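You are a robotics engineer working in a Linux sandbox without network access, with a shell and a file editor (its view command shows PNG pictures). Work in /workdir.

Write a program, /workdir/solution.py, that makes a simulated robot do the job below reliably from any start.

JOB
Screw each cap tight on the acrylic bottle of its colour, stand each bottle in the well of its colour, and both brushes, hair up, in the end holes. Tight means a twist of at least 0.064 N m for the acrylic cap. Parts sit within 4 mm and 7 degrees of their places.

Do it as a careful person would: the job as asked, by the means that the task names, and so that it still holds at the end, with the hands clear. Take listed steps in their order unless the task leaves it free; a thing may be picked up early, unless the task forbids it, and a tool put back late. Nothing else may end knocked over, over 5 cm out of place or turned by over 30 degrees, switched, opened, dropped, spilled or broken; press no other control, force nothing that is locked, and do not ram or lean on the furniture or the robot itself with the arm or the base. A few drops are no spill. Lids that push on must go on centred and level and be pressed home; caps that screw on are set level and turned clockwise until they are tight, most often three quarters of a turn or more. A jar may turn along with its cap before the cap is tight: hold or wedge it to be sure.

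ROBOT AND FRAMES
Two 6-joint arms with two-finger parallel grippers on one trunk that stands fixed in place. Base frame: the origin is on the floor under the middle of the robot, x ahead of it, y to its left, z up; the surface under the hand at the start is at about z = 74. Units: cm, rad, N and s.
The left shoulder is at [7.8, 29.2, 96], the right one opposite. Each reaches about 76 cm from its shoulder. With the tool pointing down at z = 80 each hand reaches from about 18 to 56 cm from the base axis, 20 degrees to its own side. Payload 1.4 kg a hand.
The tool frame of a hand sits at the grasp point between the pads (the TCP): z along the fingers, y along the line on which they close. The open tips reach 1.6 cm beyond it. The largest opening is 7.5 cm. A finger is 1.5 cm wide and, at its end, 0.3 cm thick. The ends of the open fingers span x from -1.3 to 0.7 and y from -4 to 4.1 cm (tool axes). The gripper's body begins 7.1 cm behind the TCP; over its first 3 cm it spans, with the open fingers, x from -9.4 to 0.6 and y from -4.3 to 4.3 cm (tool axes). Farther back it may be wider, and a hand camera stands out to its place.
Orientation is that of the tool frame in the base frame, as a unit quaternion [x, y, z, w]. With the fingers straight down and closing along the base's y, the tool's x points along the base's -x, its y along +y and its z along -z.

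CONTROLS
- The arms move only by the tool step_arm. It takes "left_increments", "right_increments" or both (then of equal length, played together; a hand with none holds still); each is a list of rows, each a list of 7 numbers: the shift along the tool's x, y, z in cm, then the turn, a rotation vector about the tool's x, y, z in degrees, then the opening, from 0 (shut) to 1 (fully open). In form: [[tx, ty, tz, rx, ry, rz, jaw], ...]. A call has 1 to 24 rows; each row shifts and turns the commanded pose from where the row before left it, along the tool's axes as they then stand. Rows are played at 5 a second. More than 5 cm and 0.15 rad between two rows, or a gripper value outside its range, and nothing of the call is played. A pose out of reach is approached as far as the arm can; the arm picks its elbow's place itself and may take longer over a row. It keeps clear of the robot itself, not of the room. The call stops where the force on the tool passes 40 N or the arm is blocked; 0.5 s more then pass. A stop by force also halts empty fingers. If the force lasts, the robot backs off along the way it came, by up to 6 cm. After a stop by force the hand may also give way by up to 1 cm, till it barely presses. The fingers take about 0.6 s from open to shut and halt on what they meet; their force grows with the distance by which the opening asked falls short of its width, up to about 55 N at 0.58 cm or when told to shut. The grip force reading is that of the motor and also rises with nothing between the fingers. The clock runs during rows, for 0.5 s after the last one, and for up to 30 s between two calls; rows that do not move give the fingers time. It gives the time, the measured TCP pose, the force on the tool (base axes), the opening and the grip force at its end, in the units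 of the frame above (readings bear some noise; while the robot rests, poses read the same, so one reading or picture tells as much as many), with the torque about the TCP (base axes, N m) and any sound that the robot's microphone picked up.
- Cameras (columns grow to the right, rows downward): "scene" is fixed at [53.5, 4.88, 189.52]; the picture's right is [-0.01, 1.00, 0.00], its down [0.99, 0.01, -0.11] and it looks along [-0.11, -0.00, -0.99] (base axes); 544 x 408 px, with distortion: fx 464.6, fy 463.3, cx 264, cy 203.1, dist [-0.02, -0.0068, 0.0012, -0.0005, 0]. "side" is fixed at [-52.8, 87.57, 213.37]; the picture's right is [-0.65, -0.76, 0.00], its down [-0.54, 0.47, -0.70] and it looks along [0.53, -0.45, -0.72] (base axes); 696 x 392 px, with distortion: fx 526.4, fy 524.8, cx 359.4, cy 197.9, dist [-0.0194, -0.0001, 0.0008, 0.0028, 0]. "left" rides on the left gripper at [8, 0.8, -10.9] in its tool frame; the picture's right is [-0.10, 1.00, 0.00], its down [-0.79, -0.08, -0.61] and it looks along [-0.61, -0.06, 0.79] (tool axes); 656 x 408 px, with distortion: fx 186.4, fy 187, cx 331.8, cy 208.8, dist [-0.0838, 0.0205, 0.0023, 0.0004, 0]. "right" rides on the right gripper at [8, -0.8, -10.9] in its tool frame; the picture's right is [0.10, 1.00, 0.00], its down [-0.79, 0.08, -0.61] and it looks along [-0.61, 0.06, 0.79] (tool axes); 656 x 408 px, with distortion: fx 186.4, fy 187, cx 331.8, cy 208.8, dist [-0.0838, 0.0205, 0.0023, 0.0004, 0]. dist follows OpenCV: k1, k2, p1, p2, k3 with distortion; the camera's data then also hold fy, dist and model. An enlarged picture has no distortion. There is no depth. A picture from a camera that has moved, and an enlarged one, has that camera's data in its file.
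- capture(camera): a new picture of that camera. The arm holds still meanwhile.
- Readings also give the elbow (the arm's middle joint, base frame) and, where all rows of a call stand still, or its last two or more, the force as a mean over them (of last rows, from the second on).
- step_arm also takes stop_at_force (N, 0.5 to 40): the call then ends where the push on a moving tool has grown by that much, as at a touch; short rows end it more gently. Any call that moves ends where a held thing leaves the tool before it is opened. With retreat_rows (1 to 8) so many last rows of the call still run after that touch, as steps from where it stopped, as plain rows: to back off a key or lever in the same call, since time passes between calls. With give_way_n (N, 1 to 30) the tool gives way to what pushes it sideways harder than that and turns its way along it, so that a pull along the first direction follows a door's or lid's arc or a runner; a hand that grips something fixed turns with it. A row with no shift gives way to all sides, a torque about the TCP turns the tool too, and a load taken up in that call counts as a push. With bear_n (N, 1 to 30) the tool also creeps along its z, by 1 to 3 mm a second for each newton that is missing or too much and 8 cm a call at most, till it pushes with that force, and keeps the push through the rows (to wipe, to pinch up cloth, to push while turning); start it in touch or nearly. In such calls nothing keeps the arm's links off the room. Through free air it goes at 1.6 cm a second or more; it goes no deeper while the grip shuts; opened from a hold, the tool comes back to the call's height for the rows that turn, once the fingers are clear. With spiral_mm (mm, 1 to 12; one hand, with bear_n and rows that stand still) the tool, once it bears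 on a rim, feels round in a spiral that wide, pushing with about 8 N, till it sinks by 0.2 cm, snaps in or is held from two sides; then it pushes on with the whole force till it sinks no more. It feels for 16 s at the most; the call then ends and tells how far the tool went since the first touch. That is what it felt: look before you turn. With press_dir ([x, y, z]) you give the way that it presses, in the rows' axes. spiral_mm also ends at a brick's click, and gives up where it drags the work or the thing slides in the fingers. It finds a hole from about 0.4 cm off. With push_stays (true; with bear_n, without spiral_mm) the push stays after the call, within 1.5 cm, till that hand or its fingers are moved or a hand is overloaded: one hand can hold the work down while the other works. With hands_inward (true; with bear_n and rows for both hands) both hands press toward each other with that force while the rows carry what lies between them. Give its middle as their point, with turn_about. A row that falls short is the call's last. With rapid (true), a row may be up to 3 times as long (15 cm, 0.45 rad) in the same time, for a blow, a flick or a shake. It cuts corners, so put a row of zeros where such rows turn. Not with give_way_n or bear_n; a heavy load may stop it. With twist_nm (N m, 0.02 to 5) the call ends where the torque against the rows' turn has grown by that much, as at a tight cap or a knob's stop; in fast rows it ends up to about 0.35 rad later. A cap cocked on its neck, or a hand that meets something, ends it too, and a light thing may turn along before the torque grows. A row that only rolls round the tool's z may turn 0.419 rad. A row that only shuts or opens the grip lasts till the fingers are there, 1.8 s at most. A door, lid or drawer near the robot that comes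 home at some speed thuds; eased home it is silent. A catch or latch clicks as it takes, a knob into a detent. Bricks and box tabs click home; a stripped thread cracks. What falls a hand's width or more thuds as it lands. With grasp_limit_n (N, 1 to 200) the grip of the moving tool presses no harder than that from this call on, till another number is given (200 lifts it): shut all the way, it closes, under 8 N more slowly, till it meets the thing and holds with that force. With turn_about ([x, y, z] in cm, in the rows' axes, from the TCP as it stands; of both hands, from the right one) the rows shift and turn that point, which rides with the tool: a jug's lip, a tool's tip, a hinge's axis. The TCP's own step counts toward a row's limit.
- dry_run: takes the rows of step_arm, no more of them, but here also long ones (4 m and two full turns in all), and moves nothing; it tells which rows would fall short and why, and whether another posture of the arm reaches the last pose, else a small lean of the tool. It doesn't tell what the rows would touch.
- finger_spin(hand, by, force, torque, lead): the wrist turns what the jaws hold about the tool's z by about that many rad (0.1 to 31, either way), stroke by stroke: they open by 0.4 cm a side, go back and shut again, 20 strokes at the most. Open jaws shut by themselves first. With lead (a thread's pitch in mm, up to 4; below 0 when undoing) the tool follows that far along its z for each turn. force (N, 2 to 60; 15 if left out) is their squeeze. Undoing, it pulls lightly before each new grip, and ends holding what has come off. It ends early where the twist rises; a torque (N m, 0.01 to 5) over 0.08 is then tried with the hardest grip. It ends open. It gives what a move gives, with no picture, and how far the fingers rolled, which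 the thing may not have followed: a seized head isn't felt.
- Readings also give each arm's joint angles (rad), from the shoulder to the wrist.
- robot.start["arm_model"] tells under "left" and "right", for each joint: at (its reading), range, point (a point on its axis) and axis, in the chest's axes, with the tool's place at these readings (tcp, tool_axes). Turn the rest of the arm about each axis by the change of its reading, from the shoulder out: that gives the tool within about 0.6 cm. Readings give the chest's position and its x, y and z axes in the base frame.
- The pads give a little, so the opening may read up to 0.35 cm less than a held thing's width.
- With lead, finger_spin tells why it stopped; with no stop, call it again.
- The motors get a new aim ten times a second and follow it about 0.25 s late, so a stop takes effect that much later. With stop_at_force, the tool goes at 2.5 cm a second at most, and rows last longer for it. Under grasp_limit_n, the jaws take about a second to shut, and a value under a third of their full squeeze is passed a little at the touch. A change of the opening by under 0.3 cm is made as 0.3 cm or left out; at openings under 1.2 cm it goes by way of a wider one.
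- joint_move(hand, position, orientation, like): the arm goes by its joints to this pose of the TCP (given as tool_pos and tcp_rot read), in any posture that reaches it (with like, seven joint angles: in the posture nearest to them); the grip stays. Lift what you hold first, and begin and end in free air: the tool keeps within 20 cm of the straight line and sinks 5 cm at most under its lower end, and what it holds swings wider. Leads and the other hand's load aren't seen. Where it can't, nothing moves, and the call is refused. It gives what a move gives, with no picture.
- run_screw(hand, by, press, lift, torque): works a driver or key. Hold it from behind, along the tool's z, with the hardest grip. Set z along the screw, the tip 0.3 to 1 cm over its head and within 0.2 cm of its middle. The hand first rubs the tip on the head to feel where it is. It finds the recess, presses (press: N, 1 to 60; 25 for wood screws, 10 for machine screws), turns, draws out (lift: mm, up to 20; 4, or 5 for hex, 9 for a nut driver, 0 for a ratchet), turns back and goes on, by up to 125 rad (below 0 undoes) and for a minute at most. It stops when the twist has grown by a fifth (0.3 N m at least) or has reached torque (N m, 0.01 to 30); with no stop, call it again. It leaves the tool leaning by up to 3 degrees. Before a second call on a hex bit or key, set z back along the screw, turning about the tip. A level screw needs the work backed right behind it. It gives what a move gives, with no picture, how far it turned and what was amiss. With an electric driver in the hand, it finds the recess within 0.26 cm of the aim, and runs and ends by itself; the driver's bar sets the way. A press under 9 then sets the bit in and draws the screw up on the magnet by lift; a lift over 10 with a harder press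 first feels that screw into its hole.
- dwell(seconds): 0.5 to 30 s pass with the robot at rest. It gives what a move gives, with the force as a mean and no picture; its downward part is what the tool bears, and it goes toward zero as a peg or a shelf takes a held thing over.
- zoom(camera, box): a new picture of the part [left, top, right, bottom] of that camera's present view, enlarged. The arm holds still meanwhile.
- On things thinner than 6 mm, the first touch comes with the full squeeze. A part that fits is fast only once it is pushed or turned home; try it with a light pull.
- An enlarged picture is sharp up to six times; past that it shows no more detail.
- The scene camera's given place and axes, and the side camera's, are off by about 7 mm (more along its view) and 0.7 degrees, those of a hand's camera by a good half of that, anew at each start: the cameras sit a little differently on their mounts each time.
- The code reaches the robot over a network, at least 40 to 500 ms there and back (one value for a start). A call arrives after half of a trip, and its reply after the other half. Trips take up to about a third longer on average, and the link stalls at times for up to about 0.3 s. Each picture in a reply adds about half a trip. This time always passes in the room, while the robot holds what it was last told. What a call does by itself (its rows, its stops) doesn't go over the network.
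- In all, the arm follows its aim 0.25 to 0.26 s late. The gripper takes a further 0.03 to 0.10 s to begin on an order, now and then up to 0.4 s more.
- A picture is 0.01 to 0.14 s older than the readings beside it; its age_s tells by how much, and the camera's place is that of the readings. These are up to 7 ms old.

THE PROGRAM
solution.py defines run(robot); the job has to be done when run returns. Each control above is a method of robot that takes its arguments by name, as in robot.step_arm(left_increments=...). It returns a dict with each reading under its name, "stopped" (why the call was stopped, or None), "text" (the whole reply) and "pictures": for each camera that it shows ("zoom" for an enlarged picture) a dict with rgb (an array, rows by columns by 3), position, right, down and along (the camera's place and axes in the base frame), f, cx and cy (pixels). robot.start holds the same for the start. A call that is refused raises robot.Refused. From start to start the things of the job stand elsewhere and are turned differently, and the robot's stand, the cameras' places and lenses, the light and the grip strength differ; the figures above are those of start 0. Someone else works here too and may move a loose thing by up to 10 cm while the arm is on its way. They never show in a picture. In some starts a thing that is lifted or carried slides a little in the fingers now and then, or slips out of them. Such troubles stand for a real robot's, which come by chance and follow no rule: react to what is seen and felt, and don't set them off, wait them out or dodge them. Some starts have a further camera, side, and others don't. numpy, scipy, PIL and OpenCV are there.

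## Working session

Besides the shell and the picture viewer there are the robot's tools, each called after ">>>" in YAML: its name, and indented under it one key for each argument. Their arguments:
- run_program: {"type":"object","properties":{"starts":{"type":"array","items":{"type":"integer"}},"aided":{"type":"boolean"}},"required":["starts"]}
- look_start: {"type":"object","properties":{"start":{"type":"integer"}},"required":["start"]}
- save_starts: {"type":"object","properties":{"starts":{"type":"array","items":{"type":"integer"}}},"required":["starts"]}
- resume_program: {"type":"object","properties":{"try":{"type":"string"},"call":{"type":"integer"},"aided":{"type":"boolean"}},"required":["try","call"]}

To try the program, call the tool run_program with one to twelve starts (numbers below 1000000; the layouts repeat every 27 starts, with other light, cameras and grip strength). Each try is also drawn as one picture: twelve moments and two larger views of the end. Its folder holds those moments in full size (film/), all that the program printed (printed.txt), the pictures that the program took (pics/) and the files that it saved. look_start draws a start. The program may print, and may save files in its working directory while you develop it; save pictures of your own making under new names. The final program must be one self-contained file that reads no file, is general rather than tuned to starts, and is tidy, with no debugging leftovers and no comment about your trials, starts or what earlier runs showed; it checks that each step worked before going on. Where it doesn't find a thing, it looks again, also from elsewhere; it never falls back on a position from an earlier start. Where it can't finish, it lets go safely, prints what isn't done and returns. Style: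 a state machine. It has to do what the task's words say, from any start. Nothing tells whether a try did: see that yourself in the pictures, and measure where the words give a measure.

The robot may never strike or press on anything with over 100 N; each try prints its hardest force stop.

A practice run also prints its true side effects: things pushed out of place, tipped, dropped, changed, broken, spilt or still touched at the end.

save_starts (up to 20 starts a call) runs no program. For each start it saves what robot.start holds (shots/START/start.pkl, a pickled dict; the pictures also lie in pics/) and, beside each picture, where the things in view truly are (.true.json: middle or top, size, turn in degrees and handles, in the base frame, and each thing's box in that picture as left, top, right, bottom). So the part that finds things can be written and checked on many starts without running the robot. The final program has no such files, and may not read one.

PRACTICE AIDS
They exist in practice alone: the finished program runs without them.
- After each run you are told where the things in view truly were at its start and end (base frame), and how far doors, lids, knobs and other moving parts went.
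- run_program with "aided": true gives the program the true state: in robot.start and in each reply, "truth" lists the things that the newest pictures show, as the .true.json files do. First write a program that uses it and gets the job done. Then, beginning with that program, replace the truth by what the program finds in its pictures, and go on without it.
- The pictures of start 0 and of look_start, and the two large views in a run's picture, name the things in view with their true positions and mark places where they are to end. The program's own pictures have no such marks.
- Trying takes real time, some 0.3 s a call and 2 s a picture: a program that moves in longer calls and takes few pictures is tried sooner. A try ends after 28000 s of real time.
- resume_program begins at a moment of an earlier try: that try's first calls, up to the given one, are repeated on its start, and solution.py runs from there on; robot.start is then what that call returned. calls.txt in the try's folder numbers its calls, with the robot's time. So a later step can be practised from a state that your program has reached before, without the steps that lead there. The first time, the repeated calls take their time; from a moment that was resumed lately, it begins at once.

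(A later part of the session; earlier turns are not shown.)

View /workdir/view/a.png

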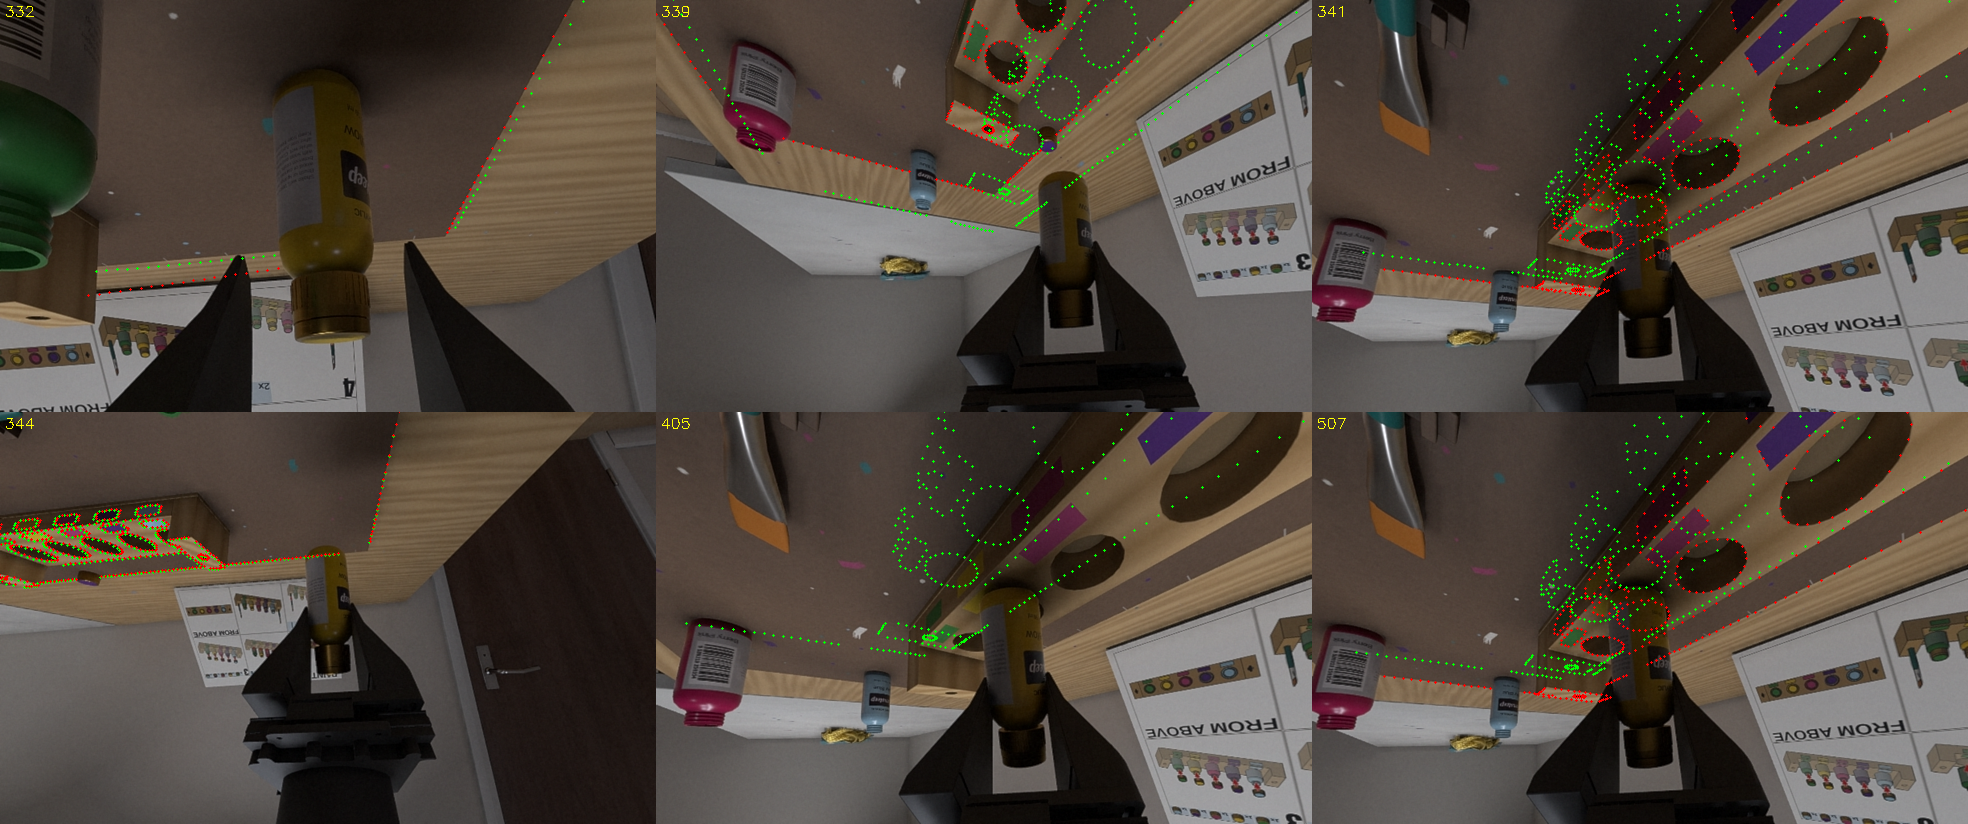

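```bash
cd /workdir && wc -l parts/* && cat parts/00_head* parts/10_geometry* parts/20_pictures* parts/30_stand*
```

```text
    18 parts/00_head.py
   144 parts/10_geometry.py
   182 parts/20_pictures.py
   108 parts/30_stand.py
   249 parts/40_arm.py
   152 parts/50_things.py
   155 parts/60_scene.py
   243 parts/70_planning.py
   254 parts/80_finding.py
   135 parts/85_eyes.py
   223 parts/90_hands.py
   137 parts/95_job.py
  2000 total
"""Paint stand job."""
from contextlib import contextmanager
from dataclasses import dataclass, replace
from enum import Enum
from functools import cached_property
from itertools import chain

import cv2
import numpy as np
from scipy.optimize import least_squares
from scipy.spatial.transform import Rotation

TABLE_Z, BOARD_Z = 74.0, 74.6


class Trouble(Exception):
    """A step did not go as planned."""

# ---------------------------------------------------------------- geometry

UP = np.array([0.0, 0.0, 1.0])
TOOL_DOWN = np.diag([-1.0, 1.0, -1.0])


def unit(v):
    v = np.asarray(v, float)
    return v / np.maximum(np.linalg.norm(v, axis=-1, keepdims=True), 1e-9)


def dot(a, b):
    return (a * b).sum(-1)


def norm(v):
    return np.linalg.norm(v, axis=-1)


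def apply(rotation, v):
    return (rotation @ np.asarray(v, float)[..., None])[..., 0]


def inverse(rotation):
    return np.swapaxes(rotation, -1, -2)


def about(axis, angle):
    """Rotations by the given angles about axis 0, 1 or 2."""
    c, s = np.cos(angle), np.sin(angle)
    i, j = (axis + 1) % 3, (axis + 2) % 3
    out = np.zeros(np.shape(angle) + (3, 3))
    out[..., axis, axis] = 1
    out[..., i, i] = out[..., j, j] = c
    out[..., i, j], out[..., j, i] = -s, s
    return out


def from_vector(v):
    return Rotation.from_rotvec(v).as_matrix()


def to_vector(rotation):
    return Rotation.from_matrix(rotation).as_rotvec()


def angle_between(a, b):
    return np.arctan2(norm(np.cross(a, b)), dot(a, b))


def turn_onto(a, b):
    """The shortest rotation that takes direction a to direction b."""
    return from_vector(unit(np.cross(a, b)) * angle_between(a, b)[..., None])


def across(axis):
    """Two unit vectors at right angles to an axis and to each other."""
    first = unit(np.cross(axis, np.where(np.abs(axis[..., 2:]) > 0.9, [1.0, 0, 0], UP)))
    return first, np.cross(axis, first)


def tool_axes(heading, lean):
    """Tool axes with level jaws, leaning from straight down toward a heading."""
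    return about(2, heading) @ about(1, -np.asarray(lean, float)) @ TOOL_DOWN


def grid(*ranges):
    """All combinations of the given values, one array for each range."""
    return [a.ravel() for a in np.meshgrid(*ranges, indexing="ij")]


def cube(centre, half):
    return centre + np.stack(grid(*[[-half, half]] * 3), 1)


def degrees(first, last, step):
    return np.radians(np.arange(first, last + step / 2, step))


@dataclass(eq=False)
class Solid:
    """A box, or a cylinder about its third axis, with half its sizes."""
    centre: np.ndarray
    axes: np.ndarray
    half: np.ndarray
    round: bool = False

    def distance(self, points):
        """No more than the distance of the points from the solid; negative inside it."""
        x, y, z = np.moveaxis(np.abs((points - self.centre) @ self.axes), -1, 0)
        if self.round:
            return np.maximum(np.sqrt(x * x + y * y) - self.half[0], z - self.half[2])
        return np.maximum(np.maximum(x - self.half[0], y - self.half[1]), z - self.half[2])


# -------------------------------------------------------------- kinematics

JOINT_LOW = np.array([-2.583, -1.536, 0.40, -1.536, 0.25, -2.059])
JOINT_HIGH = np.array([3.019, 2.059, 3.054, 1.536, 2.89, 2.059])
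SHOULDER_OUT, UPPER_ARM, WRIST_LINK = 2.0, 26.4, 7.4
FOREARM = np.array([24.5, 0.0, 6.0])
WRIST_TO_TCP = np.array([4.4, 0.0, 16.63])


def arm_root(side):
    return np.array([6.0, 30.0 * side, 96.0])


def forward(side, q):
    """The ideal arm: TCP, tool axes, and the places of shoulder, elbow and both wrist joints."""
    q = np.moveaxis(np.asarray(q, float), -1, 0)
    plane = about(2, -side * q[0])
    shoulder = arm_root(side) + apply(plane, [SHOULDER_OUT, 0, 0])
    elbow = shoulder + apply(plane @ about(1, q[1]), [0, 0, UPPER_ARM])
    pitch = elbow + apply(plane @ about(1, q[1] + q[2] - np.pi / 2), FOREARM)
    link = plane @ about(1, q[1] + q[2] + q[3] - np.pi)
    wrist = pitch + apply(link, [0, 0, -WRIST_LINK])
    axes = link @ about(0, side * (q[4] - np.pi / 2)) @ about(2, side * q[5]) @ TOOL_DOWN
    return wrist + apply(axes, WRIST_TO_TCP), axes, (shoulder, elbow, pitch, wrist)


def backward(side, tcp, axes):
    """Joint angles of the ideal arm for a tool pose; NaN where it is too far away."""
    wrist = tcp - apply(axes, WRIST_TO_TCP) - arm_root(side)
    heading = np.arctan2(wrist[..., 1], wrist[..., 0])
    m = about(2, -heading) @ axes @ TOOL_DOWN
    swing = np.arcsin(np.clip(-m[..., 1, 2], -1, 1))
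    pitch = np.arctan2(m[..., 0, 2], m[..., 2, 2])
    roll = np.arctan2(m[..., 1, 0], m[..., 1, 1])
    out = np.hypot(wrist[..., 0], wrist[..., 1]) - SHOULDER_OUT + WRIST_LINK * np.sin(pitch)
    high = wrist[..., 2] + WRIST_LINK * np.cos(pitch)
    forearm = norm(FOREARM)
    cosine = (out ** 2 + high ** 2 - UPPER_ARM ** 2 - forearm ** 2) / (2 * UPPER_ARM * forearm)
    bend = np.arccos(np.where(np.abs(cosine) <= 1, cosine, np.nan))
    shoulder = np.arctan2(out, high) - np.arctan2(forearm * np.sin(bend), UPPER_ARM + forearm * cosine)
    elbow = bend + np.arctan2(FOREARM[2], FOREARM[0])
    return np.stack([-side * heading, shoulder, elbow, pitch + np.pi - shoulder - elbow,
                     side * swing + np.pi / 2, side * roll], -1)


def joint_room(q):
    """How far the nearest joint is from its end; negative where a pose can't be reached."""
    return np.nan_to_num(np.minimum(q - JOINT_LOW, JOINT_HIGH - q).min(-1), nan=-1.0)

# ---------------------------------------------------------------- pictures

BROWN = np.array([0.2, -0.3])


class View:
    """A picture together with the best known pose of its camera."""

    def __init__(self, picture, place=None, axes=None):
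        self.rgb = picture["rgb"]
        self.size = np.array(self.rgb.shape[1::-1])
        self.focal = np.array([picture["f"], picture.get("fy", picture["f"])])
        self.centre = np.array([picture["cx"], picture["cy"]])
        self.dist = picture.get("dist")
        self.stated_place = np.array(picture["position"], float)
        self.stated_axes = Rotation.from_matrix(
            np.stack([picture["right"], picture["down"], picture["along"]], 1)).as_matrix()
        self.place = self.stated_place if place is None else place
        self.axes = self.stated_axes if axes is None else axes
        self.hidden = None              # a mask of what the hand's own fingers cover
        self.covariance = None          # of the camera's turn and shift, once landmarks have fixed them

    def project(self, points):
        local = (points - self.place) @ self.axes
        xy = local[..., :2] / np.maximum(local[..., 2:], 0.1)
        if self.dist is not None:
            k1, k2, p1, p2 = self.dist[:4]
            x, y = xy[..., 0], xy[..., 1]
            rr = np.minimum(x * x + y * y, 9.0)
            radial = 1 + k1 * rr + k2 * rr * rr
            xy = np.stack([x * radial + 2 * p1 * x * y + p2 * (rr + 2 * x * x),
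                           y * radial + 2 * p2 * x * y + p1 * (rr + 2 * y * y)], -1)
        return self.centre + self.focal * xy

    def on_level(self, pixels, z):
        """Where the rays through pixels of an undistorted picture meet the level z."""
        xy = (np.asarray(pixels, float) - self.centre) / self.focal
        rays = np.concatenate([xy, np.ones_like(xy[..., :1])], -1) @ self.axes.T
        return self.place + rays * (z - self.place[2]) / np.minimum(rays[..., 2:], -1e-3)

    def shows(self, pixels, border=2):
        inside = np.all((pixels >= border) & (pixels <= self.size - 1 - border), -1)
        return inside if self.hidden is None else inside & (sample(self.hidden, pixels) < 0.5)

    def scale_at(self, point):
        """Pixels to the centimetre at a point."""
        return self.focal[0] / max((point - self.place) @ self.axes[:, 2], 1.0)

    def smooth(self, blur):
        return cv2.GaussianBlur(np.sqrt(self.rgb.astype(np.float32) + 4), (0, 0), blur)

    @cached_property
    def softened(self):
        return self.smooth(1.1)

    @cached_property
    def edge_field(self):
        """The doubled angle of the edges' normals, as vectors that are short where there is no edge."""
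        image = self.smooth(2.0)
        gx, gy = cv2.Sobel(image, -1, 1, 0) / 8, cv2.Sobel(image, -1, 0, 1) / 8
        xx, xy, yy = dot(gx, gx), dot(gx, gy), dot(gy, gy)
        return cv2.GaussianBlur(np.stack([xx - yy, 2 * xy], 2) / (xx + yy + 0.004)[..., None], (0, 0), 1.5)

    @cached_property
    def tint(self):
        """Colour, regardless of brightness, as a vector from the brown of board and table."""
        red, green, blue = np.moveaxis(np.log(cv2.GaussianBlur(self.rgb.astype(np.float32), (0, 0), 1) + 8), 2, 0)
        chroma = np.stack([red - green, blue - (red + green) / 2], 2)
        brown = np.vstack([BROWN, chroma[norm(chroma - BROWN) < 0.3]])
        return chroma - np.median(brown, axis=0).astype(np.float32)


def sample(image, pixels):
    """Interpolated values of an image at an array of pixel positions."""
    flat = np.clip(np.asarray(pixels, np.float32).reshape(-1, 2), -1e4, 1e4)
    padded = np.concatenate([flat, np.zeros((-len(flat) % 256, 2), np.float32)]).reshape(-1, 256, 2)
    values = cv2.remap(image, padded, None, cv2.INTER_LINEAR, borderMode=cv2.BORDER_REPLICATE)
    return values.reshape((-1,) + image.shape[2:])[:len(flat)].reshape(np.shape(pixels)[:-1] + image.shape[2:])


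def project_edges(view, points, tangents):
    """Pixels of edge points and the normals of the edges there."""
    pixels = view.project(points)
    along = unit(view.project(points + 0.01 * tangents) - pixels)
    return pixels, np.stack([-along[..., 1], along[..., 0]], -1)


def nearest_edges(image, pixels, normals, reach):
    """For each pixel, the offset along its normal to a clear nearby edge, and whether there is one."""
    steps = np.arange(-reach - 1.5, reach + 1.51, 0.5)
    profile = sample(image, pixels[:, None] + steps[:, None] * normals[:, None])
    slope = norm(profile[:, 2:] - profile[:, :-2])
    before, middle, after, steps = slope[:, :-2], slope[:, 1:-1], slope[:, 2:], steps[2:-2]
    peaks = (middle >= before) & (middle >= after)
    merit = np.minimum(middle, 0.6) * peaks * np.exp(-0.5 * (steps / (0.6 * reach)) ** 2)
    best = np.arange(len(pixels)), merit.argmax(1)
    curve = np.minimum(before[best] - 2 * middle[best] + after[best], -1e-6)
    return steps[best[1]] + 0.25 * (before[best] - after[best]) / curve, merit[best] > 0.07


def outline_merit(views, outline, trials):
    """For each set of parameters, how well an outline runs along the edges in the views, from -1 to 1."""
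    total, count = 0, 10
    for view in views:
        points, tangents, usable = outline(trials, view)
        pixels, n = project_edges(view, points, tangents)
        f, usable = sample(view.edge_field, pixels), usable & view.shows(pixels)
        agreement = f[..., 0] * (n[..., 0] ** 2 - n[..., 1] ** 2) + 2 * f[..., 1] * n[..., 0] * n[..., 1]
        total, count = total + (agreement * usable).sum(-1), count + usable.sum(-1)
    return total / np.maximum(count, 0.8 * np.median(count))


def search_outline(views, outline, guess, spread, rng, count=3000):
    """Coarse random search for the parameters at which an outline lies along edges in the views."""
    trials = guess + spread * rng.normal(size=(count, len(guess)))
    trials[0], keep = guess, max(count // 250, 4)
    for shrink in (0.25, 0.16, 0.1, 0.07, 0.045, 0.0):
        merits = np.concatenate([outline_merit(views, outline, part)
                                 for part in np.array_split(trials, len(trials) // 400 + 1)])
        best = trials[np.argsort(-merits)[:keep]]
        trials = np.vstack([best, np.repeat(best, 30, 0) + shrink * spread * rng.normal(size=(30 * keep, len(guess)))])
    return best[0]


@dataclass
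class Fit:
    values: np.ndarray
    covariance: np.ndarray
    shown: np.ndarray       # for each view, how many points of the outline it shows
    matched: np.ndarray     # and how many of them lie on edges

    def count(self):
        return self.matched.sum()

    def share(self):
        return self.matched.sum() / max(self.shown.sum(), 1)


def fit_outline(views, outline, guess, spread, reaches=(8, 5, 3, 3), prior=None, slack=None):
    """Refine the parameters of an outline on the edges in views, each of which may be off by a slack in pixels."""
    size, shifts = len(guess), np.zeros(2 * len(views))
    values, prior = np.append(guess, shifts), np.append(guess if prior is None else prior, shifts)
    spread = np.append(spread, shifts + 1e-3 if slack is None else np.repeat(slack, 2))
    nudges = np.vstack([np.zeros(len(values)), 1e-3 * np.eye(len(values))])

    def drawn(values, number):
        pixels = views[number].project(outline(values[:size] + nudges[:size + 1, :size], views[number])[0])
        moved = (values + nudges)[:, None, size + 2 * number:size + 2 * number + 2]
        return np.concatenate([pixels, np.repeat(pixels[:1], len(shifts), 0)]) + moved

    for reach in reaches:
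        targets, shown = [], []
        for number, view in enumerate(views):
            points, tangents, usable = outline(values[:size], view)
            pixels, normals = drawn(values, number)[0], project_edges(view, points, tangents)[1]
            usable = usable & view.shows(pixels, 4)
            offsets, found = nearest_edges(view.softened, pixels, normals, reach)
            targets.append((pixels + offsets[:, None] * normals, normals, usable & found))
            shown.append(usable.sum())
        for _ in range(4):
            misses = [dot(drawn(values, number) - edges, normals)[:, used]
                      for number, (edges, normals, used) in enumerate(targets)]
            errors, *nudged = np.concatenate(misses, 1)
            slopes = (nudged - errors).T / 1e-3
            weighted = slopes / (1 + (errors / (0.25 * reach)) ** 2)[:, None]
            information = weighted.T @ slopes + np.diag(1 / spread ** 2)
            values = values - np.linalg.solve(information, weighted.T @ errors + (values - prior) / spread ** 2)
    return Fit(values[:size], np.linalg.inv(information)[:size, :size], np.array(shown),
               np.array([(np.abs(miss[0]) < 1.3).sum() for miss in misses]))


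def straight_edge(start, end, count):
    start, end = np.array(start, float), np.array(end, float)
    parts = 0.07 + 0.86 * (np.arange(count)[:, None] + 0.5) / count
    return start + parts * (end - start), np.tile(unit(end - start), (count, 1))


def level_circle(centre, radius, count):
    a = np.arange(count) * 2 * np.pi / count
    out = np.stack([np.cos(a), np.sin(a), 0 * a], 1)
    return np.array(centre) + radius * out, np.cross(UP, out)

# ------------------------------------------------------------------- stand

# The stand's own frame: x across it and away from the colour marks, y along it, z up from its foot.
STAND_HALF = np.array([3.2, 16.8])
DECK_HEIGHT, POST_HEIGHT, POST_INSIDE = 3.2, 6.6, 13.8
WELL_RADIUS, HOLE_RADIUS, ROW_X, HOLE_Y = 1.8, 0.54, 0.4, 15.3
WELL_FLOOR, HOLE_FLOOR = 0.6, 0.6
WELL_YS = 5.4 * np.arange(-2, 3)
MARK_XS, MARK_ZS, MARK_HALF = (-2.86, -1.78), (1.32, 2.72), 1.495


def stand_edges():
    """Points on the stand's edges, with their tangents and the normals of their faces."""
    edges = []

    def frame(corners, counts, normal):
        for i in range(4):
            edges.append(straight_edge(corners[i], corners[(i + 1) % 4], counts[i % 2]) + (normal,))

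    side, end = STAND_HALF
    for y in WELL_YS:
        low, high = y - MARK_HALF, y + MARK_HALF
        edges.append(level_circle([ROW_X, y, DECK_HEIGHT], WELL_RADIUS, 24) + (UP,))
        frame([[x, b, DECK_HEIGHT] for x, b in zip(np.repeat(MARK_XS, 2), (low, high, high, low))], (4, 3), UP)
        frame([[-side, b, z] for z, b in zip(np.repeat(MARK_ZS, 2), (low, high, high, low))], (4, 3), [-1, 0, 0])
    for s in (-1, 1):
        edges.append(level_circle([ROW_X, s * HOLE_Y, POST_HEIGHT], HOLE_RADIUS, 16) + (UP,))
        frame([[x, s * y, POST_HEIGHT] for x, y in ((-side, POST_INSIDE), (side, POST_INSIDE), (side, end),
                                                    (-side, end))], (10, 6), UP)
        edges.append(straight_edge([s * side, -13, DECK_HEIGHT], [s * side, 13, DECK_HEIGHT], 24) + (UP,))
    return (np.vstack([e[0] for e in edges]), np.vstack([e[1] for e in edges]),
            np.vstack([np.tile(e[2], (len(e[0]), 1)) for e in edges]))


class Stand:
    POINTS, TANGENTS, NORMALS = stand_edges()

    def __init__(self, x, y, yaw, z=BOARD_Z):
        self.origin, self.yaw, self.axes = np.array([x, y, z]), yaw, about(2, yaw)

    def at(self, local):
        return self.origin + np.asarray(local, float) @ self.axes.T

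    def local(self, points):
        return (points - self.origin) @ self.axes

    def corners(self, margin):
        x, y = STAND_HALF + margin
        return self.at(np.stack(grid([-x, x], [-y, y], [0, POST_HEIGHT]), 1))

    def solids(self):
        side, end = STAND_HALF
        posts = [([0, way * (POST_INSIDE + end) / 2, POST_HEIGHT / 2], [side, (end - POST_INSIDE) / 2, POST_HEIGHT / 2])
                 for way in (-1, 1)]
        return [Solid(self.at(centre), self.axes, np.array(half))
                for centre, half in posts + [([0, 0, DECK_HEIGHT / 2], [side, end, DECK_HEIGHT / 2])]]

    def edges(self, eye):
        """Points on the edges that face an eye, and their tangents."""
        facing = dot(unit(self.local(eye) - self.POINTS), self.NORMALS) > 0.2
        return self.at(self.POINTS[facing]), self.TANGENTS[facing] @ self.axes.T

    def wells(self):
        return self.at(np.stack(grid(ROW_X, WELL_YS, WELL_FLOOR), 1))

    def holes(self):
        return self.at(np.stack(grid(ROW_X, [-HOLE_Y, HOLE_Y], HOLE_FLOOR), 1))

    def hues(self, views):
        """The colours of the marks at the wells, as directions of tint."""
        marks = self.at(np.stack(grid(np.mean(MARK_XS), WELL_YS, DECK_HEIGHT), 1))
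        tints = [np.where(view.shows(view.project(marks))[:, None], sample(view.tint, view.project(marks)), np.nan)
                 for view in views]
        return unit(np.nanmedian(tints, axis=0))

    def slips(self):
        """Shifts by one well, which leave the stand looking much the same."""
        return WELL_YS[1:4, None] * self.axes[:, 1]


def stand_candidates(view):
    """Likely poses of the stand, from a map of the view at the height of its deck."""
    cell = 0.4
    xs, ys = np.arange(0, 100, cell), np.arange(-75, 75, cell)
    ground = np.stack(np.meshgrid(xs, ys, [BOARD_Z + DECK_HEIGHT], indexing="ij"), -1)[:, :, 0]
    chart = sample(view.smooth(max(0.3, 0.35 * cell * view.scale_at(ground[125, 187]))), view.project(ground))
    chart = np.log(chart[..., 0])
    span = np.arange(-50, 51) * cell
    u, v = np.meshgrid(span, span, indexing="ij")
    found = []
    for yaw in degrees(-88, 90, 2):
        x, y = u * np.cos(yaw) + v * np.sin(yaw), v * np.cos(yaw) - u * np.sin(yaw)
        wood = (np.abs(x) < STAND_HALF[0]) & (np.abs(y) < STAND_HALF[1])
        wells = np.hypot(x[..., None], y[..., None] - WELL_YS).min(-1) < WELL_RADIUS
        around = (np.abs(x) < STAND_HALF[0] + 2) & (np.abs(y) < STAND_HALF[1] + 2) & ~wood
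        web = wood & ~wells & (np.abs(x) < 1.5)
        responses = [cv2.filter2D(chart, -1, (bright / bright.sum() - dark / dark.sum()).astype(np.float32))
                     for bright, dark in ((wood & ~wells, around & (x > 0)), (wood & ~wells, around & (x < 0)),
                                          (2 * web, wells))]
        merit = np.minimum(np.minimum(*responses[:2]), 2 * responses[2]) + responses[2]
        i, j = np.unravel_index(merit.argmax(), merit.shape)
        found.append((merit[i, j], xs[i], ys[j], yaw))
    chosen = []
    for _, x, y, yaw in sorted(found, reverse=True):
        if all(np.hypot(x - a, y - b) > 2.5 or abs(yaw - c) > 0.15 for a, b, c in chosen):
            chosen.append((x, y, yaw))
    return [Stand(*pose) for pose in chosen[:4]]
```

```bash
cd /workdir && cat parts/40_arm*
```

```text
# -------------------------------------------------------------------- arms

FULL_GAP = 7.5
JOINT_FRICTION = np.array([0.002, 0.004, 0.002, 0.009, 0.008, 0.010])    # rad by which a joint trails its aim
JOINT_SLACK = np.array([0.001, 0.0015, 0.002, 0.003, 0.003, 0.005])      # rad that count as arrived
JOINT_STIFFNESS = np.array([320, 320, 320, 25, 25, 25]) * 100.0          # N cm / rad

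# A finger in tool axes, level by level: z, its edge toward -x, its thickness.
FINGER = np.array([(1.6, -0.6, 0.3), (0.9, -1.2, 0.47), (0.1, -1.9, 0.66), (-0.9, -2.8, 0.9), (-2.2, -4.0, 1.5),
                   (-3.8, -5.5, 2.3), (-5.1, -9.6, 2.8)])
FINGER_FRONT = 0.65
FINGER_BALLS = np.array([(x, way * thick / 2, z - 0.3 * thick, thick / 2) for z, back, thick in FINGER
                         for x in np.linspace(back + thick / 2, FINGER_FRONT - thick / 2,
                                              int((FINGER_FRONT - back) / (0.5 + thick / 2)) + 2)
                         for way in (-1, 1)])
HAND_BALLS = np.array([(x, y, -7.3, 1.8) for x in (-8.3, -5.7, -3.1, -0.5) for y in (-3.3, -1.1, 1.1, 3.3)]
                      + [(-4.4, 0, -10.5, 3.6), (-8.3, 0, -9.6, 2.2), (-4.4, 0, -13.5, 3.6), (-4.4, 0, -16.6, 4.6),
                         (0.5, 0, -12.3, 1.6), (3, 0, -12.3, 1.6), (5.5, 0, -12.3, 1.6), (8.7, 0, -11.8, 2.9)])


class Camera:
    """One of the robot's cameras. `pose_of` corrects the stated pose of its pictures."""

    def __init__(self, robot, name):
        self.robot, self.name = robot, name
        self.full = View(robot.start["pictures"][name])
        self.turn, self.shift = np.eye(3), np.zeros(3)

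    def pose_of(self, view):
        return view.stated_place + self.shift, self.turn @ view.stated_axes

    def adopt(self, view):
        self.turn, self.shift = view.axes @ view.stated_axes.T, view.place - view.stated_place

    def look(self, points):
        """An enlarged picture that takes in the points."""
        self.full.place, self.full.axes = self.pose_of(self.full)
        size = self.full.size
        pixels = np.clip(self.full.project(points), 0, size)
        half = np.maximum(np.ptp(pixels, axis=0) / size, 1 / 6).max() * size / 2
        middle = np.clip((pixels.min(0) + pixels.max(0)) / 2, half, size - half)
        box = [int(round(v)) for v in np.concatenate([middle - half, middle + half])]
        view = View(self.robot.zoom(camera=self.name, box=box)["pictures"]["zoom"])
        view.place, view.axes = self.pose_of(view)
        return view


class HandCamera(Camera):
    def __init__(self, robot, arm):
        super().__init__(robot, arm.name)
        self.arm = arm
        tcp, axes, _ = forward(arm.side, arm.q)
        self.mount_place, self.mount_axes = (self.full.place - tcp) @ axes, axes.T @ self.full.axes

    def joints_of(self, view):
        axes = view.stated_axes @ self.mount_axes.T
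        return backward(self.arm.side, view.stated_place - axes @ self.mount_place, axes)

    def pose_at(self, q):
        tcp, axes = self.arm.pose(q)
        errors = self.arm.errors
        return (tcp + apply(axes, self.mount_place + errors[14:17]),
                axes @ from_vector(errors[11:14]) @ self.mount_axes)

    def pose_of(self, view):
        return self.pose_at(self.arm.q if view is self.full else self.joints_of(view))

    def look(self, points):
        """As for any camera, but with the arm at rest and the hand's own fingers masked."""
        self.arm.rest()
        view = super().look(points)
        tcp, axes = self.arm.pose()
        mask = np.zeros(view.rgb.shape[:2], np.uint8)
        finger = np.array([(x, self.arm.gap / 2 + y, z + 0.05) for z, back, thick in FINGER
                           for x in (back - 0.1, FINGER_FRONT + 0.1) for y in (-0.05, thick + 0.15)])
        palm = np.stack(grid([-9.6, 0.8], [-6, 6], [-5.6, -8]), 1)
        for part in (finger, finger * [1, -1, 1], palm):
            pixels = np.clip(view.project(tcp + part @ axes.T), -2e4, 2e4).astype(np.int32)
            cv2.fillConvexPoly(mask, cv2.convexHull(pixels), 1)
        view.hidden = mask.astype(np.float32)
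        return view


class Arm:
    """One arm, with a model of how its true pose differs from its readings."""

    # joint zeros, shift and tilt of the arm's foot, turn and shift of the hand camera, play of the wrist's joints
    USUAL_ERRORS = np.append(np.zeros(17), [0.004, 0.003])
    ERROR_SPREAD = np.repeat([0.02, 0.04, 1.5, 0.012, 0.004, 0.35, 0.0015], [3, 3, 3, 2, 3, 3, 2])
    VIEW_NOISE = np.diag(np.repeat([0.0018, 0.045], 3) ** 2)

    def __init__(self, robot, name):
        self.robot, self.name, self.side = robot, name, 1 if name == "left" else -1
        self.errors = self.USUAL_ERRORS
        self.read(robot.start)
        self.aim, self.opening = self.q, self.gap
        self.load = None                # what the hand holds, in tool axes
        self.moving, self.parked = False, False
        self.camera = HandCamera(robot, self)

    def read(self, reply):
        axes = Rotation.from_quat(reply[self.name + "_tcp_rot"]).as_matrix()
        self.q = backward(self.side, np.array(reply[self.name + "_tool_pos"]), axes)
        if np.isnan(self.q).any():
            self.q = np.delete(reply[self.name + "_joint angles"], 2)
        self.gap, self.force = reply[self.name + "_finger_gap"], np.array(reply[self.name + "_ft_force"])
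        return reply

    def foot(self):
        return arm_root(self.side), from_vector(np.append(self.errors[9:11], 0)), self.errors[6:9]

    def offsets(self, q):
        """True joint angles less their readings. The hand's weight takes up the play of the wrist."""
        pitch, swing, roll = q[..., 1] + q[..., 2] + q[..., 3] - np.pi, q[..., 4] - np.pi / 2, q[..., 5]
        below = WRIST_LINK + 5 * np.cos(swing) - 1.5 * np.sin(swing) * np.sin(roll)
        levers = np.stack([-below * np.sin(pitch) - 1.5 * np.cos(roll) * np.cos(pitch),
                           -np.cos(pitch) * (5 * np.sin(swing) + 1.5 * np.sin(roll) * np.cos(swing))], -1)
        return self.errors[:6] + self.errors[17:] * np.tanh(levers) @ np.eye(6)[3:5]

    def pose(self, q=None):
        """The true TCP and tool axes at joint readings."""
        q = self.q if q is None else q
        tcp, axes, _ = forward(self.side, q + self.offsets(q))
        root, tilt, shift = self.foot()
        return (tcp - root) @ tilt.T + root + shift, tilt @ axes

    def joints(self, tcp, axes):
        """The joint readings at which the tool truly has a pose."""
        root, tilt, shift = self.foot()
        q = backward(self.side, (tcp - shift - root) @ tilt + root, tilt.T @ axes)
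        return q - self.offsets(q - self.errors[:6])

    def balls(self, q, gap, load=None):
        """Centres and radii of balls that cover the hand, its load and the forearm."""
        fingers = FINGER_BALLS + np.sign(FINGER_BALLS) * [0, gap / 2, 0, 0]
        parts = np.vstack([fingers, HAND_BALLS] + ([] if load is None else [np.column_stack(load.balls())]))
        tcp, axes = self.pose(q)
        _, elbow, pitch, _ = (joint[..., None, :] for joint in forward(self.side, q)[2])
        forearm = pitch + np.linspace(0, 1, 6)[:, None] * (elbow - pitch)
        return (np.concatenate([tcp[..., None, :] + parts[:, :3] @ inverse(axes), forearm], -2),
                np.append(parts[:, 3], np.full(6, 5.0)))

    def carried(self):
        return self.load.carried(*self.pose())

    def load_solids(self):
        return [] if self.load is None else self.carried().solids()

    def calibrate(self, views):
        """Fit the error model to views whose true camera poses are known; gives the misfit, 1 being usual."""
        q = np.array([self.camera.joints_of(v) for v in views])
        places, axes = np.array([v.place for v in views]), np.array([v.axes for v in views])
        weights = np.linalg.inv(np.linalg.cholesky([v.covariance + self.VIEW_NOISE for v in views]))

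        def misfit(errors):
            self.errors = errors
            place, turned = self.camera.pose_at(q)
            misses = np.column_stack([to_vector(turned @ inverse(axes)), place - places])
            return np.append(apply(weights, misses), (errors - self.USUAL_ERRORS) / self.ERROR_SPREAD)

        result = least_squares(misfit, self.errors, x_scale=self.ERROR_SPREAD, loss="soft_l1", f_scale=2.5)
        self.errors = result.x
        return np.sqrt(np.mean(result.fun[:6 * len(views)] ** 2))

    def anchor(self):
        """Set the commanded pose, which steps are counted from, to where the arm is."""
        self.aim = np.clip(self.q, JOINT_LOW + 0.01, JOINT_HIGH - 0.01)
        tcp, axes, _ = forward(self.side, self.aim)
        self.read(self.robot.joint_move(
            hand=self.name, position=tcp.tolist(), orientation=Rotation.from_matrix(axes).as_quat().tolist(),
            like=np.insert(self.aim, 2, 0).tolist()))

    def rest(self):
        if self.moving:
            self.read(self.robot.dwell(seconds=0.5))
        self.moving = False

    def send(self, aims, **options):
        """Play one row for each of at most 24 joint aims. Gives the reason if the call ended early."""
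        tcp, axes, _ = forward(self.side, np.vstack([self.aim, aims]))
        back = inverse(axes[:-1])
        rows = np.column_stack([apply(back, np.diff(tcp, axis=0)), np.degrees(to_vector(back @ axes[1:])),
                                np.full(len(aims), self.opening / FULL_GAP)])
        reply = self.read(self.robot.step_arm(**{self.name + "_increments": rows.tolist()}, **options))
        self.moving, self.parked = np.abs(rows[-2:, :6]).max() > 0, False
        self.aim = self.q if reply["stopped"] else aims[-1]
        fell_short = next((key for key in reply if "out of reach" in key), None)
        if fell_short:
            self.anchor()
        return reply["stopped"] or fell_short

    def aims_along(self, path, stride, turn, push):
        """Aims for a path of joint angles, set ahead by the joints' friction and by their give under a push."""
        path = np.vstack([self.q, path])
        tcp, axes, _ = forward(self.side, path)
        cost = np.maximum(norm(np.diff(tcp, axis=0)) / stride,
                          norm(to_vector(inverse(axes[:-1]) @ axes[1:])) / turn)
        progress = np.concatenate([[0], np.cumsum(cost + 1e-6)])
        stations = np.linspace(0, progress[-1], int(progress[-1]) + 2)
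        points = np.stack([np.interp(stations, progress, column) for column in path.T], 1)
        lead, aims = np.clip(self.aim - self.q, -JOINT_FRICTION, JOINT_FRICTION), []
        for before, point in zip(points, points[1:]):
            keen = np.minimum(np.abs(point - before) / (0.5 * JOINT_SLACK), 1)
            lead = lead + keen * (JOINT_FRICTION * np.sign(point - before) - lead)
            aims.append(point + lead + self.give(point, push))
        return np.array(aims)

    def give(self, q, push):
        """How far the joints yield when the TCP pushes straight down with a force."""
        heights = forward(self.side, q + np.vstack([np.zeros(6), 1e-5 * np.eye(6)]))[0][:, 2]
        return -push * (heights[1:] - heights[0]) / 1e-5 / JOINT_STIFFNESS

    def follow(self, path, stride=3.0, push=0.0):
        aims = self.aims_along(path, stride, min(0.11, 0.06 * stride), push)
        aims = np.vstack([aims, np.tile(aims[-1], (2, 1))])
        for part in np.array_split(aims, (len(aims) - 1) // 24 + 1):
            stopped = self.send(part)
            if stopped:
                raise Trouble(f"the {self.name} arm was stopped: {stopped}")

    def glide(self, tcp, axes, stride=1.0, push=0.0):
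        """Move straight to a pose; gives its joint angles."""
        first, turned = self.pose()
        parts = np.linspace(0, 1, 9)[1:, None]
        path = self.joints(first + parts * (tcp - first), from_vector(parts * to_vector(axes @ turned.T)) @ turned)
        if joint_room(path).min() < 0:
            raise Trouble(f"the {self.name} arm can't reach that far")
        self.follow(path, stride, push)
        return path[-1]

    def settle(self, q, tolerance, point, tries=8):
        """Nudge the aim until a point of the tool rests where the joint angles q put it; gives the miss."""
        for attempt in range(tries):
            if self.miss(q, point) < tolerance * (1 + attempt / tries):
                break
            error = np.clip(q - self.q, -0.03, 0.03)
            way = np.sign(error)
            slack = np.maximum(0.7 * JOINT_FRICTION - (self.aim - self.q) * way, 0) * way
            self.send(np.tile(self.aim + np.where(np.abs(error) > JOINT_SLACK, 0.7 * error + slack, 0), (3, 1)))
        return self.miss(q, point)

    def miss(self, q, point):
        tcp, axes = self.pose(np.array([self.q, q]))
        shift = np.diff(tcp + apply(axes, point), axis=0)[0]
        return norm(shift * [1, 1, 0.5]) + max(0, 5 * norm(to_vector(axes[0] @ axes[1].T)) - 0.07)

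    def grip(self, opening, force=None):
        self.opening = float(np.clip(opening, 0, FULL_GAP))
        self.send(np.tile(self.aim, (2, 1)), **({} if force is None else {"grasp_limit_n": force}))
```

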